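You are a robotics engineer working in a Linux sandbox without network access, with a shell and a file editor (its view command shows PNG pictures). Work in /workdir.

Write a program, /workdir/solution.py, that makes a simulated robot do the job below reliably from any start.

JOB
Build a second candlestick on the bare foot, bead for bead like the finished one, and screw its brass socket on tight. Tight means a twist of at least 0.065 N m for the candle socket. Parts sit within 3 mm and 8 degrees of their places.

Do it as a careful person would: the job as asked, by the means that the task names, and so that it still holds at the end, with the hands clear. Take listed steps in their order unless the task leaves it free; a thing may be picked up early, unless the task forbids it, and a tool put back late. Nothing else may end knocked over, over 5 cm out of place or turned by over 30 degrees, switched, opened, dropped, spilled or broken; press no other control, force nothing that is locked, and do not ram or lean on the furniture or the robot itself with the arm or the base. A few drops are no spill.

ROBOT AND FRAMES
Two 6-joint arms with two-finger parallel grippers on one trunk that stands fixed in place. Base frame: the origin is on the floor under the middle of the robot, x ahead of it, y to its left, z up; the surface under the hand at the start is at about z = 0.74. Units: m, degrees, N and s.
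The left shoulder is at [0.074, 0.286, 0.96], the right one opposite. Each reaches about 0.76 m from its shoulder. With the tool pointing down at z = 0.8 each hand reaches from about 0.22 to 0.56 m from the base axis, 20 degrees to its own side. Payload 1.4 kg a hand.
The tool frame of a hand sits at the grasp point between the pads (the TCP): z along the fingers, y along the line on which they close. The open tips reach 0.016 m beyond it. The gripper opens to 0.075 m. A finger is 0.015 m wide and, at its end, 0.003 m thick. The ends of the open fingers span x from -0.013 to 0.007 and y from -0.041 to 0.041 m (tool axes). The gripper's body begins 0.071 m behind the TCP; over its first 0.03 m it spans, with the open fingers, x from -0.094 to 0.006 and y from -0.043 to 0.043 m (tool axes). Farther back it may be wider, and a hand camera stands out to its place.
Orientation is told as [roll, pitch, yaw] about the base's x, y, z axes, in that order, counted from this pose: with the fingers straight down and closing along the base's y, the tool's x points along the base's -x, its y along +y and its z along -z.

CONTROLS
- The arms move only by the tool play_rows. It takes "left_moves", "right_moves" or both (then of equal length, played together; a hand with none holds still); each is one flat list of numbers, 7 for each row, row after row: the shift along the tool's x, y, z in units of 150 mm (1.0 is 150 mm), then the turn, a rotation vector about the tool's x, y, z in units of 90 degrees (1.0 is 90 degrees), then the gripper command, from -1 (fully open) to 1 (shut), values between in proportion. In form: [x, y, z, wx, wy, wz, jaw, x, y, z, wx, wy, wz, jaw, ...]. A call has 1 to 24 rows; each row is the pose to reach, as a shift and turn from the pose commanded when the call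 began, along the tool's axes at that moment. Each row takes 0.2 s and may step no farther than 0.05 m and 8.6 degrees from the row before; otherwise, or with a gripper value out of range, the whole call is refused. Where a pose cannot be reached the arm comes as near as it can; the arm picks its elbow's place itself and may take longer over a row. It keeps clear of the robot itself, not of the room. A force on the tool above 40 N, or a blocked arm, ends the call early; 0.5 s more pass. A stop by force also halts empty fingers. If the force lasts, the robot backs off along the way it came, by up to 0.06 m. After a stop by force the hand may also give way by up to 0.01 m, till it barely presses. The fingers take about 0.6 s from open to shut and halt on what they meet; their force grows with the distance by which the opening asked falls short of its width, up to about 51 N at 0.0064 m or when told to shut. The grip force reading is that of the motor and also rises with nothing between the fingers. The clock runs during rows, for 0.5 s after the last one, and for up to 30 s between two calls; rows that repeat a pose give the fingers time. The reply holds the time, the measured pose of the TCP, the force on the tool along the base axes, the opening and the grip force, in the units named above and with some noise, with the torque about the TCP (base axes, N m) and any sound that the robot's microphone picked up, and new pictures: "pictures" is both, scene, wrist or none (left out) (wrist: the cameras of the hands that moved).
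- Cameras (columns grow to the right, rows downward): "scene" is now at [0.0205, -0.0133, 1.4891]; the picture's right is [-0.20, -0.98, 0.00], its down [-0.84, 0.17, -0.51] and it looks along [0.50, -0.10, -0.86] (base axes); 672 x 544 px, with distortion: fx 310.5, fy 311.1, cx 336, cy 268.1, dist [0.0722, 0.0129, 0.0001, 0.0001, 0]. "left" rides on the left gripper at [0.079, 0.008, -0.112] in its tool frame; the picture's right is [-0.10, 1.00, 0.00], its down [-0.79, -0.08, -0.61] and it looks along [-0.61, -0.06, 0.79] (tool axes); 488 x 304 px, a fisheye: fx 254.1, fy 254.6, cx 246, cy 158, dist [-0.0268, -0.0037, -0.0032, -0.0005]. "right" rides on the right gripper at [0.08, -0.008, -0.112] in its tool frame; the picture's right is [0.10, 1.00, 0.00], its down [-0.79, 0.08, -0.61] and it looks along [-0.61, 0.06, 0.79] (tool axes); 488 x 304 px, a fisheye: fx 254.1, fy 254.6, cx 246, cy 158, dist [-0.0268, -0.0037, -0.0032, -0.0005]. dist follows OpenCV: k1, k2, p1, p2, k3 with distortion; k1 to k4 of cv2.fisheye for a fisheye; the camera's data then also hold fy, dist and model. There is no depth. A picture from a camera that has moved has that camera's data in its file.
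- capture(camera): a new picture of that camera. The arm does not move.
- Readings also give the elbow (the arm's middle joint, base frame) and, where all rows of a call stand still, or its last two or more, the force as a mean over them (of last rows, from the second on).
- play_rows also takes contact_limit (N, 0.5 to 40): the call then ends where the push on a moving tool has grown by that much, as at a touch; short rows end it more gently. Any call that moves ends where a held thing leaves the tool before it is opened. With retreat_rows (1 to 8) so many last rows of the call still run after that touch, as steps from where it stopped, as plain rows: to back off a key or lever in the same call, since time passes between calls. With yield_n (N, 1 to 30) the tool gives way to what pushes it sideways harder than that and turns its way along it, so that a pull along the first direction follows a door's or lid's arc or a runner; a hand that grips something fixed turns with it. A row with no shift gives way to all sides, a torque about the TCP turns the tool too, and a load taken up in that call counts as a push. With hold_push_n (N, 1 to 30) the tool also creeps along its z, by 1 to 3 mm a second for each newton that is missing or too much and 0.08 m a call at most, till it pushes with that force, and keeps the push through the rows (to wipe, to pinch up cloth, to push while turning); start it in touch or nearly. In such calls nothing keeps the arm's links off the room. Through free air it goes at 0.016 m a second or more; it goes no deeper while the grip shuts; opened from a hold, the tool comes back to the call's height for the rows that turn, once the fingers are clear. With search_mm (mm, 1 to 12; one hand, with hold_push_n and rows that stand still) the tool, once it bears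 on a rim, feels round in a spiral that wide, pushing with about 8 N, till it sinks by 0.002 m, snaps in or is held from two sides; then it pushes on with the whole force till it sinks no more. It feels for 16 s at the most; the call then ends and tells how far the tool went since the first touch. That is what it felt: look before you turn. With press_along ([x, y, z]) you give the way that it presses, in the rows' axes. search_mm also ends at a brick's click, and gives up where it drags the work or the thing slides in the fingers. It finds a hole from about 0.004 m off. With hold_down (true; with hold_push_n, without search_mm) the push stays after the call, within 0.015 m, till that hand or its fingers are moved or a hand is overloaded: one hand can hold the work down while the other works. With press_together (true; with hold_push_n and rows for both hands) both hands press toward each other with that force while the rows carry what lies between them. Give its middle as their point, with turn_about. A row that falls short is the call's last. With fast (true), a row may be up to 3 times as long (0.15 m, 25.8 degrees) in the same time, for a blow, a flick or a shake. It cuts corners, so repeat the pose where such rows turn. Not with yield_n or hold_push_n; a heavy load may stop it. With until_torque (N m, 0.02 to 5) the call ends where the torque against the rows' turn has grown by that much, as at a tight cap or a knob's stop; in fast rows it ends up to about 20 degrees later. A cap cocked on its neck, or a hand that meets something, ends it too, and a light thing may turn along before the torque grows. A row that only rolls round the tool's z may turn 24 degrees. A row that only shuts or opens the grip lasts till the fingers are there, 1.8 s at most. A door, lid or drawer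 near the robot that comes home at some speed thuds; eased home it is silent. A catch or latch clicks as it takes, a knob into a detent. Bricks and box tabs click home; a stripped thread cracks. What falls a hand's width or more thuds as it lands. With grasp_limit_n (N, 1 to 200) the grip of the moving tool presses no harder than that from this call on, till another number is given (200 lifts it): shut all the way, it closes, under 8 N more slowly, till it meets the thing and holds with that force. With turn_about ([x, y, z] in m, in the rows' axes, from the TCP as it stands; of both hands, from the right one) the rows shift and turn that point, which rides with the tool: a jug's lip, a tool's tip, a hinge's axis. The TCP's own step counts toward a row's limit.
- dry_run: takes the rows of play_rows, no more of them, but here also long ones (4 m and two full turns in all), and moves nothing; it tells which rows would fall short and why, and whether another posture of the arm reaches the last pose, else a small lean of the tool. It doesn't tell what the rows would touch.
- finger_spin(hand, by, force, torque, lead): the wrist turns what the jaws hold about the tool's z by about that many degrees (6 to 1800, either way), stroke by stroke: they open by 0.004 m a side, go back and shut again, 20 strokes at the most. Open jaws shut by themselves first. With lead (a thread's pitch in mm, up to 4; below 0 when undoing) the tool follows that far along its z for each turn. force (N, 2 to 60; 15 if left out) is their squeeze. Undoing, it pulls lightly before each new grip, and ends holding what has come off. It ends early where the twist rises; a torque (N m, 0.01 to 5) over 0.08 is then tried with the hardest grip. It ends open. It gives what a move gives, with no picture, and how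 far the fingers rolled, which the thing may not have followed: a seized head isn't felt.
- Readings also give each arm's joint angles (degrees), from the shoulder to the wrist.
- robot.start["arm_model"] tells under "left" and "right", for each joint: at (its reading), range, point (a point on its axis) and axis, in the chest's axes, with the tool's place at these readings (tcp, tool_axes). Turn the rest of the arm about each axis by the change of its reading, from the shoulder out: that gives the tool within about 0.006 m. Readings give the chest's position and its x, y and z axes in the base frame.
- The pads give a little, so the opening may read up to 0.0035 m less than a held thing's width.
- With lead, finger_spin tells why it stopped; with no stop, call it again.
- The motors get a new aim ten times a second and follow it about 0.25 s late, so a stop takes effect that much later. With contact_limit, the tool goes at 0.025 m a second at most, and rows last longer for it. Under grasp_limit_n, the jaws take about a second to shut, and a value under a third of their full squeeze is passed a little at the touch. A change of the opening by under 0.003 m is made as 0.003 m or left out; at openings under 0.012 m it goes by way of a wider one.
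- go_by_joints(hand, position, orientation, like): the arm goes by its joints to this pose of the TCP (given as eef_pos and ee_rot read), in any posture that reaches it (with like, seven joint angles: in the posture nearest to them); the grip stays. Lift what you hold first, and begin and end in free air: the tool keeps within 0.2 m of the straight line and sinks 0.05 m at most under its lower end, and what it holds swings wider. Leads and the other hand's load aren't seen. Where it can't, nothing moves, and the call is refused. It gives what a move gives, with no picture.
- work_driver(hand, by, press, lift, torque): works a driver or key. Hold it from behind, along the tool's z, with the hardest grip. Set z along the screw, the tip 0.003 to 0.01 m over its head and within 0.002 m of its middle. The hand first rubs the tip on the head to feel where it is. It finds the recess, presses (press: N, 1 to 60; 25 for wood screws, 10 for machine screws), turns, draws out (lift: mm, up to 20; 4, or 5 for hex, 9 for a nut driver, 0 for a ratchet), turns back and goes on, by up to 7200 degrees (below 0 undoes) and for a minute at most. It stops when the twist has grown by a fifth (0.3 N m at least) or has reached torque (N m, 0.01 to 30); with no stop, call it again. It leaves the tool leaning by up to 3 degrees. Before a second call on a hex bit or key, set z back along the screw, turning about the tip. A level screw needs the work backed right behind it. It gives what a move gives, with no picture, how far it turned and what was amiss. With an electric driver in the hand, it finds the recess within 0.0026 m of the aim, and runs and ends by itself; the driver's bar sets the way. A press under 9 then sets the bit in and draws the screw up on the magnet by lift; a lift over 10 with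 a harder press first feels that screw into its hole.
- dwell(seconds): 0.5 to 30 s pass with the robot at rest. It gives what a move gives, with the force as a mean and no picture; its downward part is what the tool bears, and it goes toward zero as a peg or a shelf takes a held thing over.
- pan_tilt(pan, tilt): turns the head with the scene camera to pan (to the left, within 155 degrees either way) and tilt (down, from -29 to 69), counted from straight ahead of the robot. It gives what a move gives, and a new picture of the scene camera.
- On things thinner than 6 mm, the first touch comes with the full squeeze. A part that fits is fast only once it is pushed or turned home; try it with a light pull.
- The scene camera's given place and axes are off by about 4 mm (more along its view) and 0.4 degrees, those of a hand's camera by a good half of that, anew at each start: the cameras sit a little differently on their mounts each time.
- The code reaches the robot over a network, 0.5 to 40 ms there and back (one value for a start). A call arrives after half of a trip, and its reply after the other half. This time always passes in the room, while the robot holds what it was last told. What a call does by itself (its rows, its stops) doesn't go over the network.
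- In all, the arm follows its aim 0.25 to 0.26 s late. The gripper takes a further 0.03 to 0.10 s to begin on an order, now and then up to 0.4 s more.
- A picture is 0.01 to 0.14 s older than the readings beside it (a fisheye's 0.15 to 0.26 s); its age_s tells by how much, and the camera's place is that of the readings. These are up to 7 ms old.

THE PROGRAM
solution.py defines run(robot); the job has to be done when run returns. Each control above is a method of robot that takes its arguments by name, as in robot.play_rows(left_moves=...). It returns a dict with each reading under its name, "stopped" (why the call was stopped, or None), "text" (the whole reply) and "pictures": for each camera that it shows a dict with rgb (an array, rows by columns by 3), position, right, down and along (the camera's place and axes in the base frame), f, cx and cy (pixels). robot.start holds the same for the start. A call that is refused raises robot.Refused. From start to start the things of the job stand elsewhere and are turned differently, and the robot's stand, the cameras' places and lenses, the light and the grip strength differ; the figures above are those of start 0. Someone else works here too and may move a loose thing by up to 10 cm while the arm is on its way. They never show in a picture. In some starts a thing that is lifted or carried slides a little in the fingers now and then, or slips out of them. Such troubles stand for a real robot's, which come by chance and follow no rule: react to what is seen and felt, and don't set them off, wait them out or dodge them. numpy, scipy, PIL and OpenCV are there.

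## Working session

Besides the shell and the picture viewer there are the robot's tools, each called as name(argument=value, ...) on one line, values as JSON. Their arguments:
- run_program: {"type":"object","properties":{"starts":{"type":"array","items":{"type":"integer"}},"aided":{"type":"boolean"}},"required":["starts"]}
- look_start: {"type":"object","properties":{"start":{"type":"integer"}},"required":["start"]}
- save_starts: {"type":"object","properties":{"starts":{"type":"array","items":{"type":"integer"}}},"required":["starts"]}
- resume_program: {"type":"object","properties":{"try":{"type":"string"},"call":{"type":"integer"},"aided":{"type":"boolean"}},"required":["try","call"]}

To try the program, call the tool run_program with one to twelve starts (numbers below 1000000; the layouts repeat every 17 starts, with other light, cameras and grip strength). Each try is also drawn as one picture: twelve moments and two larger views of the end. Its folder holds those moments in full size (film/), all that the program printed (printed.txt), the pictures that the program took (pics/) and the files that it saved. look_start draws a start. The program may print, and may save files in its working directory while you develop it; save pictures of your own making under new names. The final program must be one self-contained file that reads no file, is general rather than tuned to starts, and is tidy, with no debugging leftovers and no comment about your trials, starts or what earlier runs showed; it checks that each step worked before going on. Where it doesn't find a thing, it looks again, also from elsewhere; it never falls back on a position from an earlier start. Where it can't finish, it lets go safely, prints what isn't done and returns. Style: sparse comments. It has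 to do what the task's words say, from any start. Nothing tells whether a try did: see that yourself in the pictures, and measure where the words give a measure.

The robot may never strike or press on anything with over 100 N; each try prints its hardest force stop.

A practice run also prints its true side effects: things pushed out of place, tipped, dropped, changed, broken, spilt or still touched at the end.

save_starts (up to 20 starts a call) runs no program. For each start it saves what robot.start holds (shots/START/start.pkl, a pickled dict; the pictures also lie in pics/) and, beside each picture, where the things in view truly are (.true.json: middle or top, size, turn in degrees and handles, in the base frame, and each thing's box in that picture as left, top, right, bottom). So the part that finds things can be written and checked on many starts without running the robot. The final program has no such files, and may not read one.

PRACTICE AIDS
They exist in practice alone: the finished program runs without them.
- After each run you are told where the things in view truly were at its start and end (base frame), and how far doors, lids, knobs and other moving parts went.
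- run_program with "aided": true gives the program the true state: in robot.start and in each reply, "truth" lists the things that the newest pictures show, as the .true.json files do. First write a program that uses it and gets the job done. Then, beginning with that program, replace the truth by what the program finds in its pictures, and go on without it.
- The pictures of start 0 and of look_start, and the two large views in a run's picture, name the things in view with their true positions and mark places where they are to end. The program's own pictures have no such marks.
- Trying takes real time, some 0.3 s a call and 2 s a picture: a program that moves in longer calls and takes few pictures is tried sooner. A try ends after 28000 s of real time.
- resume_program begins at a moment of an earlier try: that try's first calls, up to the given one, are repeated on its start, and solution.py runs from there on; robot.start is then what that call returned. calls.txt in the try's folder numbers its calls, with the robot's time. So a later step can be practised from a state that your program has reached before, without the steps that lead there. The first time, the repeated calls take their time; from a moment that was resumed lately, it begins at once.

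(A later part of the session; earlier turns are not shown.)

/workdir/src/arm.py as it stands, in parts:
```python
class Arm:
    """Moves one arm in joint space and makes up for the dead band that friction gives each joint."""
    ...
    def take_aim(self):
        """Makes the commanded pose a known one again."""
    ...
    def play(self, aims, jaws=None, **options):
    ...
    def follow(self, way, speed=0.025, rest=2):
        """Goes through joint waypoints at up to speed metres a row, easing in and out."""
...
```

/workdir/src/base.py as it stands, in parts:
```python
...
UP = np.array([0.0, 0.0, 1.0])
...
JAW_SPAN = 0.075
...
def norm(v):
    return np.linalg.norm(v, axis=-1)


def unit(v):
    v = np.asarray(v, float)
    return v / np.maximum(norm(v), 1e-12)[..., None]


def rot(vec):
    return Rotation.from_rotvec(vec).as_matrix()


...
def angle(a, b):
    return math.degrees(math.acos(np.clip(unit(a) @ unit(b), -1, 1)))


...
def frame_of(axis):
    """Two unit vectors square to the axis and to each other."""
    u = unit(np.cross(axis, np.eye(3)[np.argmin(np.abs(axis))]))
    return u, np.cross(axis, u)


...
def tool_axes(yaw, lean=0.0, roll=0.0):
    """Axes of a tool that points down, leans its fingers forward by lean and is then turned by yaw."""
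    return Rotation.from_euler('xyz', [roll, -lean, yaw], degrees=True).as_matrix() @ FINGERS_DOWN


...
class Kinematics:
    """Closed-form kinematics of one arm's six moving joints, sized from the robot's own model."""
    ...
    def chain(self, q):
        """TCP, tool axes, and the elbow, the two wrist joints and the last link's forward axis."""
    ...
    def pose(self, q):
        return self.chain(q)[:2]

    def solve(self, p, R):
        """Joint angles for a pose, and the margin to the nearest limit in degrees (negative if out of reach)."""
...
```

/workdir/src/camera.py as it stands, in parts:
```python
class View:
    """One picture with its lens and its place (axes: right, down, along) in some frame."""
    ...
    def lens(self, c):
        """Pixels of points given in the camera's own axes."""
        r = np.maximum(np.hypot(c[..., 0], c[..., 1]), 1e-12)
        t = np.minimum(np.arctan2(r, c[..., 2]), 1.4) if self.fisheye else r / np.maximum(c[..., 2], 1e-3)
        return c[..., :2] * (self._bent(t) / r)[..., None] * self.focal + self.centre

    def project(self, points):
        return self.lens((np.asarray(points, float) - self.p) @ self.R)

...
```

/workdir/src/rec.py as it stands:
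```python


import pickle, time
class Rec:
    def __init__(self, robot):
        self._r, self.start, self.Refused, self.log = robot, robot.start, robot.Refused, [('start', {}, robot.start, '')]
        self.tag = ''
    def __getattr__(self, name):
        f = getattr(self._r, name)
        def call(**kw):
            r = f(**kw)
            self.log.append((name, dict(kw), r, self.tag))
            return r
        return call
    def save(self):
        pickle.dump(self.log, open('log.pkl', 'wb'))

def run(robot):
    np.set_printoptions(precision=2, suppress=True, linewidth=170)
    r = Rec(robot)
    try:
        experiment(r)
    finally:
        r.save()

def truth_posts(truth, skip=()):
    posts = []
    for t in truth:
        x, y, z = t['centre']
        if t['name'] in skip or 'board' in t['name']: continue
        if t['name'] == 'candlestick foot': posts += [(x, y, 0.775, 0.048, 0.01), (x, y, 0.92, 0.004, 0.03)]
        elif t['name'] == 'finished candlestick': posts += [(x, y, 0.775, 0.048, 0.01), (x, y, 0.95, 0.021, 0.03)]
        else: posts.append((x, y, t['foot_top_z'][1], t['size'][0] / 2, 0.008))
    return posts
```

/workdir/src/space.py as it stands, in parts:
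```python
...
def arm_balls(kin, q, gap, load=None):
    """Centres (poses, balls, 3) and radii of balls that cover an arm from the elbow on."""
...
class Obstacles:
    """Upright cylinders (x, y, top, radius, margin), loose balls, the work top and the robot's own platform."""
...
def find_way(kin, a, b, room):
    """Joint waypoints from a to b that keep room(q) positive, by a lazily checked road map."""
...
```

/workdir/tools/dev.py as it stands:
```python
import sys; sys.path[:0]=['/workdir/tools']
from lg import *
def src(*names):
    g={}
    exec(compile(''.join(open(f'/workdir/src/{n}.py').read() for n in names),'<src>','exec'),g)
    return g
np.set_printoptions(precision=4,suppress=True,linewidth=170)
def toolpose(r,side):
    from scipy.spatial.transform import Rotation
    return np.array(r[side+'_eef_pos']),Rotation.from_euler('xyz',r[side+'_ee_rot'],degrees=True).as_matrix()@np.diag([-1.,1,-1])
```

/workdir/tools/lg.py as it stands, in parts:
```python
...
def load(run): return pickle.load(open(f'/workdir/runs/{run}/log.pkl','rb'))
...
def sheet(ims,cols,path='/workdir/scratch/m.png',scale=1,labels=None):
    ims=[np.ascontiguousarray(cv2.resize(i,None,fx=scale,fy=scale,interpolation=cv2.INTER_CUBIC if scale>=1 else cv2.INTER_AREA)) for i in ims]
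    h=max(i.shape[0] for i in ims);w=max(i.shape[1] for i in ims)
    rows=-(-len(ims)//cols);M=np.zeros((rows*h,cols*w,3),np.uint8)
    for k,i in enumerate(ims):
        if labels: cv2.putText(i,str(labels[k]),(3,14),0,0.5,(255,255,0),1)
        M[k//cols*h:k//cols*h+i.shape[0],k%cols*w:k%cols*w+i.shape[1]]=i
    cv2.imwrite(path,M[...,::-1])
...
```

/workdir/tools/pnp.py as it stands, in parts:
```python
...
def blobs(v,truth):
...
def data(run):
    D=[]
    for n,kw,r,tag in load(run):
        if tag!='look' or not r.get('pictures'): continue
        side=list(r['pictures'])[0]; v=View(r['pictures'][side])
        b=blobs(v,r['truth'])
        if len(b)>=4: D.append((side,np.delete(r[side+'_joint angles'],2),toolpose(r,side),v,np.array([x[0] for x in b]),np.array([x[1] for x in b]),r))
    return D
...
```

```bash
cd /workdir; cat > tools/cal.py <<'E'
import sys; sys.path[:0]=['/workdir/tools']
from pnp import *
np.set_printoptions(precision=2,suppress=True,linewidth=170)
def torques(k,q):
    def E(q):
        p,R,(e,u,l,f)=k.chain(q)
        return 9.81*(1.4*(e[...,2])/2+1.0*(e+u)[...,2]/2+0.45*((u+l)/2+0.04*f)[...,2]+0.35*l[...,2]+0.65*(p+R@[-0.04,0,-0.11])[...,2])
    q=np.atleast_2d(q)
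    return np.stack([-(E(q+d)-E(q-d))/np.radians(.2) for d in np.eye(6)*.1],1)
if __name__=='__main__':
 for run in sys.argv[1:]:
  D=data(run); st=load(run)[0][2]
  for side in('left','right'):
    k=Kinematics(st,side); d=[x for x in D if x[0]==side]
    Q=np.array([k.solve(*x[2])[0] for x in d]); T=torques(k,Q)
    for mode in('offset','+mount','+sag'):
        def f(x,raw=False):
            P,Rs=k.pose(Q+x[:6]+T*x[12:18]); out=[]
            for (s_,q,(p,R),v,X,U,r),p2,R2 in zip(d,P,Rs):
                mp,mR=R.T@(v.p-p)+x[6:9]/1000,R.T@v.R@rot(np.radians(x[9:12]))
                out.append((v.lens((X-(p2+R2@mp))@(R2@mR))-U).ravel())
            out=np.concatenate(out)
            if raw: return out
            sig=np.concatenate([[5]*6,[2.]*3+[.3]*3 if mode!='offset' else [1e-3]*6,[2.]*6 if mode=='+sag' else [1e-4]*6])
            return np.concatenate([out,x/sig*.5])
        s=least_squares(f,np.zeros(18),loss='soft_l1'); s=least_squares(f,s.x,loss='cauchy')
        print(run,side,mode,len(d),'med %.2f p80 %.2f'%tuple(np.percentile(np.abs(f(s.x,True)),[50,80])),s.x[:6],s.x[6:12],s.x[12:])
    print('torque range',T.min(0),T.max(0))
E
python3 tools/cal.py 008_start4 008_start24
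```

```text
008_start4 left offset 15 med 1.61 p80 3.28 [ 0.32  2.61 -2.99  3.62  3.37 -3.69] [-0. -0.  0. -0. -0. -0.] [ 0. -0. -0.  0. -0.  0.]
008_start4 left +mount 15 med 1.08 p80 3.03 [-0.01  3.19 -2.46  2.75  3.11 -4.03] [-4.73 -1.19 -3.14 -0.03  0.07  0.18] [-0. -0.  0.  0. -0.  0.]
008_start4 left +sag 15 med 0.90 p80 1.99 [ 0.18  4.42 -3.53  3.59  3.3  -3.67] [-3.6  -0.39 -0.27 -0.07 -0.03  0.03] [ 0.   -0.13  0.01  0.64 -1.51  0.  ]
torque range [-0.    4.95  4.14  0.   -0.14 -0.  ] [-0.    9.37  5.22  0.75  0.14  0.  ]
008_start4 right offset 13 med 0.96 p80 2.44 [-1.84  1.17 -0.9   1.61 -3.24 -3.62] [ 0.  0. -0. -0.  0.  0.] [-0.  0.  0.  0.  0.  0.]
008_start4 right +mount 13 med 0.54 p80 1.26 [-1.83  2.19 -1.71  1.84 -2.93 -3.34] [ 2.44  2.98 -6.64 -0.15 -0.2  -0.43] [-0. -0.  0.  0.  0.  0.]
008_start4 right +sag 13 med 0.46 p80 1.31 [-1.85  1.23 -1.88  2.27 -2.85 -3.49] [ 3.29  2.79 -0.6  -0.35 -0.11 -0.27] [0.   0.02 0.   0.9  3.48 0.01]
torque range [-0.    6.88  4.6  -0.06 -0.14 -0.  ] [-0.   11.6   5.41  0.7   0.05  0.  ]
008_start24 left offset 6 med 0.74 p80 1.83 [-0.71  0.15  1.68 -0.77  0.15  2.26] [ 0. -0. -0. -0. -0. -0.] [-0. -0.  0.  0.  0. -0.]
008_start24 left +mount 6 med 0.45 p80 0.99 [-1.05  1.24  0.06  0.56 -0.07  1.63] [-2.36  0.21 -4.63  0.38 -0.46 -0.31] [-0. -0.  0.  0.  0.  0.]
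008_start24 left +sag 6 med 0.23 p80 0.82 [-1.09  2.48 -1.09  1.44 -0.15  1.53] [-0.52  0.71 -1.42 -0.09 -0.54 -0.41] [ 0.   -0.1   0.01  0.76  1.12 -0.  ]
torque range [-0.    7.83  4.79  0.15 -0.14 -0.  ] [-0.   10.98  5.48  0.75  0.09  0.  ]
008_start24 right offset 10 med 0.96 p80 1.70 [ 0.73 -1.92  1.35 -1.83  0.35  1.01] [ 0.  0. -0. -0.  0.  0.] [-0.  0. -0.  0.  0. -0.]
008_start24 right +mount 10 med 0.47 p80 1.13 [ 0.69 -0.32  1.34 -2.76  0.57  1.03] [ 2.77 -0.13 -6.29 -0.83  0.19  0.15] [-0.  0. -0. -0. -0. -0.]
008_start24 right +sag 10 med 0.39 p80 0.72 [ 0.48 -2.61  1.73 -4.19  0.33  0.75] [-0.76  0.85 -7.42 -0.3   0.1   0.03] [-0.    0.16  0.35 -1.02  1.41 -0.  ]
torque range [-0.    3.81  4.08 -0.05 -0.1  -0.  ] [-0.    8.43  5.12  0.49  0.11  0.  ]
```

```bash
cd /workdir
cat > scratch/e5.py <<'E'

def experiment(robot):
    arms = [Arm(robot, 'left'), Arm(robot, 'right')]
    offs = [np.array([0,3.2,-2.5,2.75,3.1,-4]), np.array([-1.85,1.2,-1.9,2.3,-2.85,-3.5])]
    parks = []
    for a, s in zip(arms, (1, -1)):
        a.take_aim()
        parks.append(a.kin.solve(np.array([0.22, s * 0.48, 1.0]), tool_axes(s * 30, 10))[0])
        a.follow([a.q, parks[-1]])
    rng = np.random.default_rng(1)
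    jobs = [[('finished candlestick', dz, 0) for dz in (0.07, 0.02, -0.03, -0.07)] + [(n, 0, h) for n in ('brass spacer bead', 'white disc bead') for h in (0, 1)],
            [('candlestick foot', 0.075, 0), ('candlestick foot', -0.07, 0)] + [(n, 0, h) for n in ('candle socket', 'blue round bead', 'green barrel bead') for h in (0, 1)]]
    for a, park, off, job in zip(arms, parks, offs, jobs):
        for name, dz, high in job:
            truth = robot.capture(camera='scene')['truth'] if a.side == 'right' and name[0] == 'g' or dz == 0.07 else truth
            posts = [p[:4] + (min(p[4], 0.012),) for p in truth_posts(truth)]
            obs = Obstacles(posts, floor=0.758)
            room = lambda q: obs.room(*arm_balls(a.kin, q + off, JAW_SPAN))
            c = [np.array(t['centre']) for t in truth if t['name'] == name][0] + [0, 0, dz]
            az = math.degrees(math.atan2(c[1] - a.kin.root[1], c[0] - a.kin.root[0]))
            best = None
            for i in range(2500):
                R = tool_axes(az + rng.uniform(-70, 70), rng.uniform(-25, 15) if high else rng.uniform(30, 75))
                d = rng.uniform(0.05, 0.2)
                ray = unit(np.array([-0.61, 0, 0.79]) + rng.uniform(0.1, 0.4) * np.array([0.79, 0, 0.61]) + [0, rng.uniform(-0.6, 0.6), 0])
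                p = c - R @ (ray * d + [0.08, 0, -0.112])
                cost = d + (0.1 * abs((R @ ray)[2]) if not high else 0.3 * (1 + (R @ ray)[2]))
                if best and cost > best[0]: continue
                q, m = a.kin.solve(p, R)
                if m < 5 or room((q - off)[None])[0] < 0.002: continue
                best = (cost, q - off, d)
            way = best and find_way(a.kin, a.q, best[1], room)
            if way is None: print('no way', name); continue
            try:
                a.follow(way, rest=4)
            except Trouble as e:
                print(e)
            robot.tag = 'look'
            a.play(np.array([a.aim]), pictures='wrist')
            robot.log[-1][1]['target'] = (name, c)
            robot.tag = ''
        a.follow(find_way(a.kin, a.q, park, room))
E
cat src/base.py src/camera.py src/space.py src/arm.py src/rec.py scratch/e5.py > solution.py; time python3 tools/mock.py 4 | tail
```

```text
calls 52 time 134.40000000000072
real	0m7.930s
user	0m7.880s
sys	0m0.087s
```

run_program(starts=[4], aided=true)

```text
start 4: the program ran to its end; ended at 144 s after 53 calls; force stops 0; side effects: none; picture: runs/009_start4/film.png
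truly, at the start (base frame, m): candlestick foot middle [0.504, 0.038, 0.834], turned -90.0 degrees; blue round bead middle [0.518, -0.079, 0.764], turned 4.0 degrees; brass spacer bead middle [0.405, 0.139, 0.755], turned -90.0 degrees; red bicone bead middle [0.551, 0.125, 0.762], turned -78.0 degrees; white disc bead middle [0.353, 0.252, 0.753], turned -29.0 degrees; green barrel bead middle [0.386, -0.011, 0.764], turned 38.0 degrees; brass spacer bead middle [0.421, 0.205, 0.755], turned 85.0 degrees; orange round bead middle [0.346, 0.106, 0.751], turned 103.0 degrees; candle socket middle [0.522, -0.2, 0.769], turned -104.0 degrees; finished candlestick middle [0.517, 0.228, 0.848], turned -90.0 degrees; purple round bead middle [0.404, -0.173, 0.764], turned -90.0 degrees; black barrel bead middle [0.465, 0.139, 0.764], turned -90.0 degrees; blue project board middle [0.464, 0.039, 0.745], turned -90.0 degrees
truly, at the end (base frame, m): candlestick foot middle [0.504, 0.038, 0.834], turned -90.0 degrees; blue round bead middle [0.518, -0.079, 0.764], turned 4.0 degrees; brass spacer bead middle [0.405, 0.139, 0.755], turned -90.0 degrees; red bicone bead middle [0.551, 0.125, 0.762], turned -78.0 degrees; white disc bead middle [0.353, 0.252, 0.753], turned -29.0 degrees; green barrel bead middle [0.386, -0.011, 0.764], turned 38.0 degrees; brass spacer bead middle [0.421, 0.205, 0.755], turned 85.0 degrees; orange round bead middle [0.346, 0.106, 0.751], turned 103.0 degrees; candle socket middle [0.522, -0.2, 0.769], turned -104.0 degrees; purple round bead middle [0.404, -0.173, 0.764], turned -90.0 degrees; finished candlestick middle [0.517, 0.228, 0.848], turned -90.0 degrees
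```

```bash
cd /workdir; cat > tools/close.py <<'E'
import sys; sys.path[:0]=['/workdir/tools']
from dev import *
globals().update(src('base','camera'))
L=load('009_start4'); st=L[0][2]
offs={'left':np.array([0,3.2,-2.5,2.75,3.1,-4]),'right':np.array([-1.85,1.2,-1.9,2.3,-2.85,-3.5])}
V=[]
for n,kw,r,t in L:
    if 'target' in kw:
        side=list(r['pictures'])[0]; v=View(r['pictures'][side]); k=Kinematics(st,side)
        p,R=toolpose(r,side); p2,R2=k.pose(k.solve(p,R)[0]+offs[side])
        v.p,v.R=p2+R2@R.T@(v.p-p),R2@R.T@v.R
        V.append((kw['target'][0],kw['target'][1],v))
def rect(v,c,half=0.035,res=0.0002):
    d=unit(c-v.p); u=unit(np.cross(d,UP)); w=np.cross(d,u)
    g=np.arange(-half,half,res); U,W=np.meshgrid(g,g)
    px=v.project(c+U[...,None]*u+W[...,None]*w).astype(np.float32)
    return cv2.remap((255*(v.rgb/255.)**0.75).astype(np.uint8),px[...,0],px[...,1],cv2.INTER_CUBIC)
if __name__=='__main__':
    sheet([rect(v,c) for n,c,v in V],5,labels=['%d d=%.0f el=%.0f'%(i,norm(c-v.p)*1000,90-angle(v.p-c,UP)) for i,(n,c,v) in enumerate(V)])
E
python3 tools/close.py
```

```text
(no output)
```

View /workdir/scratch/m.png

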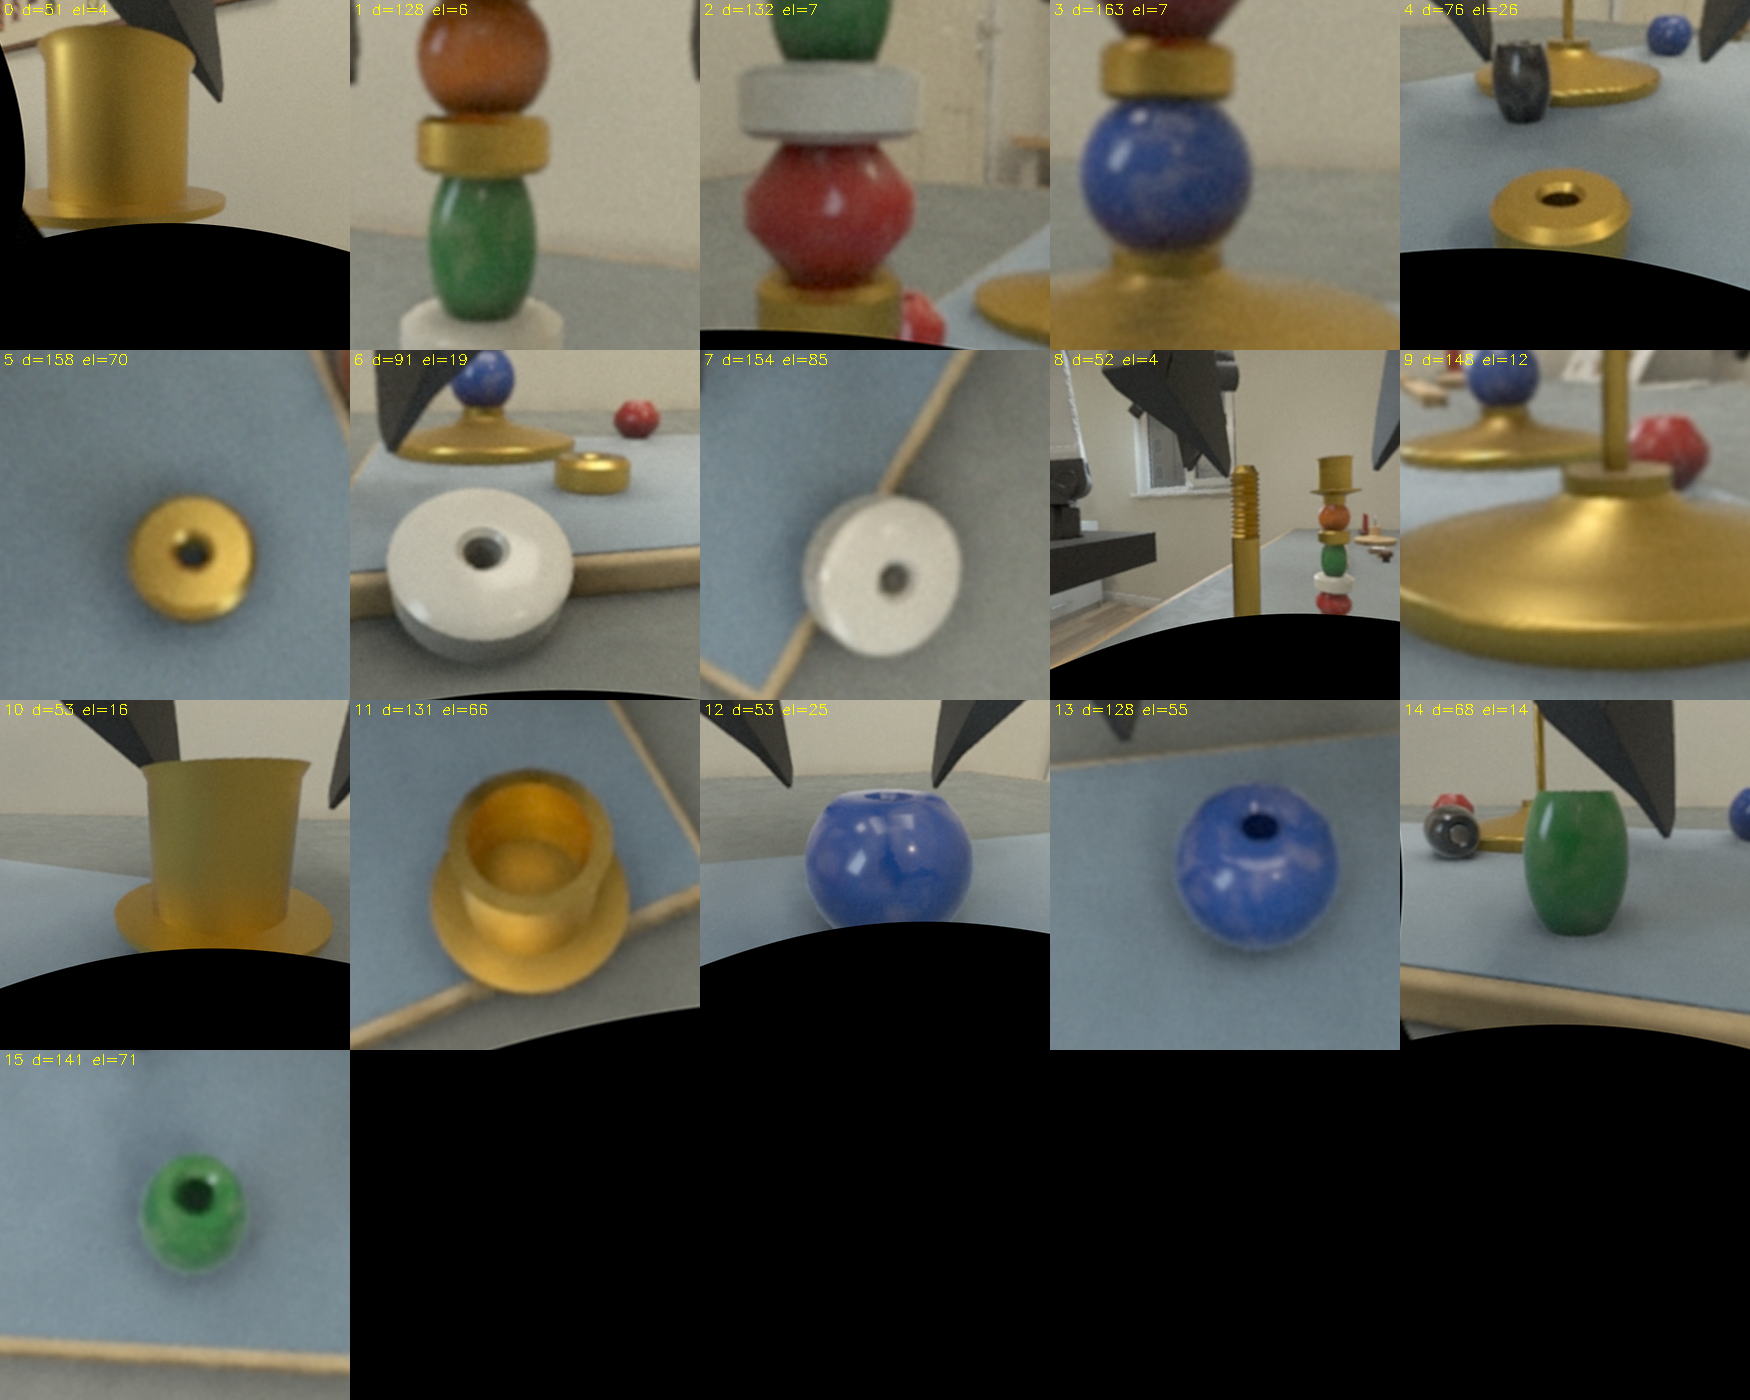

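```bash
cd /workdir; python3 - <<'E'
import sys; sys.path[:0]=['/workdir/tools']
from dev import *
last=None
for i,(n,kw,r,t) in enumerate(load('009_start4')):
    for x in r.get('truth',[]):
        if 'black' in x['name'] and (x['centre'],x['tilt'])!=last: last=(x['centre'],x['tilt']); print(i,n,last,r.get('left_eef_pos'),r.get('left_ee_rot'))
E
cat > src/shapes.py <<'E'


def mirrored(half):
    return [(r, -h) for r, h in half[::-1]] + half


def ball_profile(radius, half_height):
    return mirrored([(math.sqrt(radius ** 2 - h ** 2), h) for h in np.linspace(0.5, half_height, 9)])


class Shape:
    """A turned part: convex pieces as (radius, height) in mm about its middle, and dark openings in its ends."""

    def __init__(self, colour, pieces, openings=()):
        self.colour = colour
        self.pieces = [np.array(piece, float) / 1000 for piece in pieces]
        self.openings = [(r / 1000, h / 1000) for r, h in openings]
        self.profile = np.vstack(self.pieces)
        self.radius, self.half = self.profile[:, 0].max(), self.profile[:, 1].max()

    def below(self, axis):
        """How far the lowest point lies under the middle."""
        return float((self.profile[:, 0] * math.hypot(*axis[:2]) - self.profile[:, 1] * axis[2]).max())


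def bead(colour, profile, mouth=4.2):
    return Shape(colour, [profile], [(mouth, profile[-1][1]), (mouth, -profile[-1][1])])


SHAPES = {
    'blue': bead('blue', ball_profile(16.5, 14)),
    'purple': bead('purple', ball_profile(16.5, 14)),
    'orange': bead('orange', ball_profile(13, 11)),
    'red': bead('red', mirrored([(15, 1.5), (8.2, 12)])),
    'green': bead('green', mirrored([(11 - 3.5 * (h / 14) ** 2, h) for h in np.linspace(1, 14, 6)])),
    'black': bead('black', mirrored([(11 - 3.5 * (h / 14) ** 2, h) for h in np.linspace(1, 14, 6)])),
    'white': bead('white', mirrored([(16, 4.8), (14.8, 6)]), 3.6),
    'spacer': bead('brass', mirrored([(13, 4.2), (11.7, 5.5)]), 3.6),
    'socket': Shape('brass', [[(9, -19), (9, -10)], [(21, -10), (21, -8.8), (14, -7.8)], [(14, -8), (14, 17)],
                              [(14, 16.5), (15.5, 19)]], [(11, 19)]),
    'foot': Shape('brass', [[(48, -84), (48, -80), (46, -78.5), (30, -73), (11, -65)], [(11, -66), (11, -61)],
                            [(2.5, -61), (2.5, 83), (1.7, 84)]]),
}

# hue, hue tolerance, least saturation, and a mix of red, green and blue in which the colour stands out
COLOURS = {
    'red': (2, 11, 0.45, (1, -0.8, -0.3)),
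    'orange': (21, 8, 0.5, (1, -0.4, -0.7)),
    'brass': (43, 12, 0.45, (0.6, 0.4, -1.15)),
    'green': (128, 35, 0.3, (-0.75, 1, -0.35)),
    'blue': (226, 13, 0.42, (-0.1, -1, 1)),
    'purple': (277, 28, 0.27, (0.4, -1, 0.6)),
    'white': (None, None, None, (0.8, 0.2, -0.3)),
    'black': (None, None, None, (-0.3, -0.3, -0.3)),
}


class Body:
    """A shape at a place; give and sway are how far (m, rad) a fit is expected to move it."""

    def __init__(self, kind, p, axis=UP, give=0.01, sway=0.5):
        self.kind, self.shape = kind, SHAPES[kind]
        self.p, self.axis = np.array(p, float), unit(axis)
        self.give, self.sway, self.score = give, sway, 0.0

    def at(self, height):
        return self.p + height * self.axis

    def outline(self, view):
        """Points on the visible edges, their outward normals in the picture, and which of them rim an opening."""
        u, v = frame_of(self.axis)
        round_ = np.linspace(0, 2 * math.pi, 72, endpoint=False)
        ring = np.outer(np.cos(round_), u) + np.outer(np.sin(round_), v)
        sight = unit(self.p - view.p)
        flat = np.array(frame_of(sight)).T
        pixel = 1 / view.focal[0]

        def plane(points):
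            d = points - view.p
            return d @ flat / np.maximum(d @ sight, 0.01)[:, None]

        def trace(points, least):
            points = points[cv2.convexHull(plane(points).astype(np.float32), returnPoints=False)[:, 0]]
            points = np.vstack([points, points[:1]])
            run = np.concatenate([[0], np.cumsum(norm(np.diff(plane(points), axis=0)))])
            stops = np.linspace(0, run[-1], int(np.clip(run[-1] / pixel / 2, least, 150)), endpoint=False)
            on, ahead, behind = (np.stack([np.interp((stops + shift) % run[-1], run, c) for c in points.T], 1)
                                 for shift in (0, 0.4 * pixel, -0.4 * pixel))
            normals = unit(view.project(ahead) - view.project(behind)) @ [[0, 1], [-1, 0]]
            out = on + unit(np.cross(ahead - behind, on - view.p)) * 1e-4
            out = np.where((((plane(out) - plane(on)) * (plane(on) - plane(points).mean(0))).sum(1) > 0)[:, None],
                           out, 2 * on - out)
            normals *= np.sign(((view.project(out) - view.project(on)) * normals).sum(1))[:, None]
            return on, normals, plane(points)

        traced = [trace((self.p + piece[:, 1, None, None] * self.axis + piece[:, 0, None, None] * ring).reshape(-1, 3), 16)
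                  for piece in self.shape.pieces]
        points, normals, rims = [], [], []
        for i, (on, normal, _) in enumerate(traced):
            keep = np.ones(len(on), bool)
            for j, (_, _, hull) in enumerate(traced):
                if i != j:
                    keep &= depth_inside(hull, plane(on)) < -pixel
            points.append(on[keep]), normals.append(normal[keep]), rims.append(np.zeros(keep.sum(), bool))
        for radius, height in self.shape.openings:
            if unit(view.p - self.at(height)) @ self.axis * np.sign(height) > 0.3:
                on, normal, _ = trace(self.at(height) + radius * ring, 16)
                points.append(on), normals.append(normal), rims.append(np.ones(len(on), bool))
        self.hulls = [view.project(on) for on, _, _ in traced]
        return np.vstack(points), np.vstack(normals), np.concatenate(rims)


def depth_inside(polygon, points):
    """How far each point lies inside a closed convex polygon; negative outside."""
    sides = np.diff(polygon, axis=0)
    long = norm(sides) > 1e-9
    normals = unit(sides[long]) @ [[0, 1], [-1, 0]]
    normals *= np.sign(((polygon.mean(0) - polygon[:-1][long]) * normals).sum(1))[:, None]
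    return (points @ normals.T - (polygon[:-1][long] * normals).sum(1)).min(1)
E
```

```text
0 start ([0.465, 0.139, 0.764], 0) [0.3224, 0.2319, 0.9682] [0.2, -0.7, -0.4]
17 play_rows ([0.473, 0.094, 0.764], 0) [0.4399, 0.0745, 0.7976] [-5.8, -54.2, -41.6]
20 play_rows ([0.447, 0.059, 0.761], 90) [0.4038, 0.0957, 0.8055] [0.7, -7.5, -89.4]
```

```bash
cd /workdir; ls; wc -l src/* tools/*; cat src/base.py src/camera.py
```

```text
pics
runs
scratch
shots
solution.py
src
start0
tools
   97 src/arm.py
   72 src/arm0.py
  129 src/base.py
   41 src/camera.py
   34 src/rec.py
  119 src/shapes.py
  102 src/space.py
   28 tools/cal.py
   19 tools/close.py
   10 tools/dev.py
   17 tools/kin0.py
   19 tools/kin1.py
   29 tools/lg.py
   38 tools/mock.py
   22 tools/mont.py
   41 tools/pnp.py
   12 tools/truth.py
  829 total
import math

import cv2
import numpy as np
from scipy.optimize import least_squares
from scipy.sparse.csgraph import dijkstra
from scipy.spatial.transform import Rotation

UP = np.array([0.0, 0.0, 1.0])
FINGERS_DOWN = np.diag([-1.0, 1.0, -1.0])
JAW_SPAN = 0.075
FINGER_END = 0.016


class Trouble(Exception):
    """A step did not work out."""


def norm(v):
    return np.linalg.norm(v, axis=-1)


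def unit(v):
    v = np.asarray(v, float)
    return v / np.maximum(norm(v), 1e-12)[..., None]


def rot(vec):
    return Rotation.from_rotvec(vec).as_matrix()


def rotvec(R):
    return Rotation.from_matrix(R).as_rotvec()


def angle(a, b):
    return math.degrees(math.acos(np.clip(unit(a) @ unit(b), -1, 1)))


def across(v, axis):
    return v - (v @ axis) * axis


def frame_of(axis):
    """Two unit vectors square to the axis and to each other."""
    u = unit(np.cross(axis, np.eye(3)[np.argmin(np.abs(axis))]))
    return u, np.cross(axis, u)


def turn_between(a, b):
    axis = np.cross(unit(a), unit(b))
    return rot(unit(axis) * math.atan2(norm(axis), unit(a) @ unit(b)))


def tool_axes(yaw, lean=0.0, roll=0.0):
    """Axes of a tool that points down, leans its fingers forward by lean and is then turned by yaw."""
    return Rotation.from_euler('xyz', [roll, -lean, yaw], degrees=True).as_matrix() @ FINGERS_DOWN


def turns(axis, angles):
    c, s = np.cos(angles), np.sin(angles)
    i, j = (axis + 1) % 3, (axis + 2) % 3
    R = np.zeros(np.shape(angles) + (3, 3))
    R[..., axis, axis], R[..., i, i], R[..., j, j], R[..., j, i], R[..., i, j] = 1, c, c, s, -s
    return R


class Kinematics:
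    """Closed-form kinematics of one arm's six moving joints, sized from the robot's own model."""

    def __init__(self, start, side):
        model = start['arm_model'][side]
        at, points, axes, self.limits = (np.delete(np.array(model[key], float), 2, 0)
                                         for key in ('at', 'point', 'axis', 'range'))
        R, t, pts, dirs = np.eye(3), np.zeros(3), [], []
        for point, axis, change in zip(points, axes, np.radians([0, 0, 90, 90, 90, 0] - at)):
            pts.append(R @ point + t)
            dirs.append(R @ axis)
            step = rot(unit(axis) * change)
            t = R @ (point - step @ point) + t
            R = R @ step
        tcp, fore = R @ model['tcp'] + t, pts[3] - pts[2]
        self.sign = np.sign([dirs[0][2], dirs[4][0], dirs[5][2]])
        self.root = np.array(start['chest position']) + [pts[0][0], pts[0][1], pts[1][2]]
        self.offset, self.upper = pts[1][0] - pts[0][0], pts[2][2] - pts[1][2]
        self.fore, self.bend = math.hypot(fore[0], fore[2]), math.atan2(fore[2], fore[0])
        self.wrist = pts[3][2] - pts[4][2]
        self.hand = np.array([pts[5][0] - tcp[0], 0.0, pts[4][2] - tcp[2]])

    def chain(self, q):
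        """TCP, tool axes, and the elbow, the two wrist joints and the last link's forward axis."""
        q = np.moveaxis(np.radians(q), -1, 0)
        base, pitch = turns(2, q[0] * self.sign[0]), q[1] + q[2] + q[3] - math.pi
        out, slope = base[..., 0], self.bend + math.pi / 2 - q[1] - q[2]
        link = base @ turns(1, pitch)
        elbow = self.root + out * (self.offset + self.upper * np.sin(q[1]))[..., None] \
            + UP * (self.upper * np.cos(q[1]))[..., None]
        upper = elbow + self.fore * (out * np.cos(slope)[..., None] + UP * np.sin(slope)[..., None])
        lower = upper - self.wrist * link[..., 2]
        R = link @ turns(0, (q[4] - math.pi / 2) * self.sign[1]) @ turns(2, q[5] * self.sign[2]) @ FINGERS_DOWN
        return lower + R @ self.hand, R, (elbow, upper, lower, link[..., 0])

    def pose(self, q):
        return self.chain(q)[:2]

    def solve(self, p, R):
        """Joint angles for a pose, and the margin to the nearest limit in degrees (negative if out of reach)."""
        lower = p - R @ self.hand
        az = math.atan2(lower[1] - self.root[1], lower[0] - self.root[0])
        out, side = np.array([math.cos(az), math.sin(az), 0]), np.array([-math.sin(az), math.cos(az), 0])
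        z = R[:, 2]
        swing, pitch = math.asin(np.clip(z @ side, -1, 1)), math.atan2(-(z @ out), -z[2])
        x0 = math.sin(pitch) * UP - math.cos(pitch) * out
        roll = math.atan2(-np.linalg.det([x0, R[:, 0], z]), x0 @ R[:, 0])
        upper = lower + self.wrist * (math.sin(pitch) * out + math.cos(pitch) * UP) - self.root
        r, h = upper @ out - self.offset, upper[2]
        span = math.hypot(r, h)
        inner = math.acos(np.clip((self.upper ** 2 + self.fore ** 2 - span ** 2) / (2 * self.upper * self.fore), -1, 1))
        lift = math.atan2(r, h) - math.asin(min(1, self.fore * math.sin(inner) / span))
        fold = math.pi + self.bend - inner
        q = np.degrees([az * self.sign[0], lift, fold, pitch + math.pi - lift - fold,
                        math.pi / 2 + swing * self.sign[1], roll * self.sign[2]])
        gaps = np.minimum(q - self.limits[:, 0], self.limits[:, 1] - q)
        return q, min(gaps.min(), (180 - math.degrees(inner)) / 2 - 6)

    def jacobian(self, q):
        """Change of TCP (m) and of tool orientation (rad, base axes) per degree of each joint."""
        p, R = self.pose(q + np.vstack([np.zeros(6), 0.01 * np.eye(6)]))
        return np.hstack([p[1:] - p[0], rotvec(R[1:] @ R[0].T)]).T / 0.01


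class View:
    """One picture with its lens and its place (axes: right, down, along) in some frame."""

    def __init__(self, picture):
        self.rgb = np.asarray(picture['rgb'])
        self.focal = np.array([picture['f'], picture.get('fy', picture['f'])], float)
        self.centre = np.array([picture['cx'], picture['cy']], float)
        self.dist = np.array(picture['dist'], float)
        self.fisheye = picture['model'] == 'fisheye'
        self.p = np.array(picture['position'], float)
        axes = np.array([picture['right'], picture['down'], picture['along']], float).T
        self.R = Rotation.from_matrix(axes).as_matrix()

    def _bent(self, t):
        k, t2 = self.dist, t * t
        if self.fisheye:
            return t * (1 + t2 * (k[0] + t2 * (k[1] + t2 * (k[2] + t2 * k[3]))))
        return t * (1 + t2 * (k[0] + t2 * (k[1] + t2 * k[4])))

    def lens(self, c):
        """Pixels of points given in the camera's own axes."""
        r = np.maximum(np.hypot(c[..., 0], c[..., 1]), 1e-12)
        t = np.minimum(np.arctan2(r, c[..., 2]), 1.4) if self.fisheye else r / np.maximum(c[..., 2], 1e-3)
        return c[..., :2] * (self._bent(t) / r)[..., None] * self.focal + self.centre

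    def project(self, points):
        return self.lens((np.asarray(points, float) - self.p) @ self.R)

    def rays(self, pixels):
        d = (np.asarray(pixels, float) - self.centre) / self.focal
        r = np.maximum(np.hypot(d[..., 0], d[..., 1]), 1e-12)
        table = np.linspace(0, 1.4 if self.fisheye else 1.8, 600)
        t = np.interp(r, self._bent(table), table)
        t = t if self.fisheye else np.arctan(t)
        return np.concatenate([d * (np.sin(t) / r)[..., None], np.cos(t)[..., None]], -1) @ self.R.T

    def on_level(self, pixels, z):
        d = self.rays(pixels)
        return self.p + d * ((z - self.p[2]) / np.minimum(d[..., 2], -1e-3))[..., None]
```

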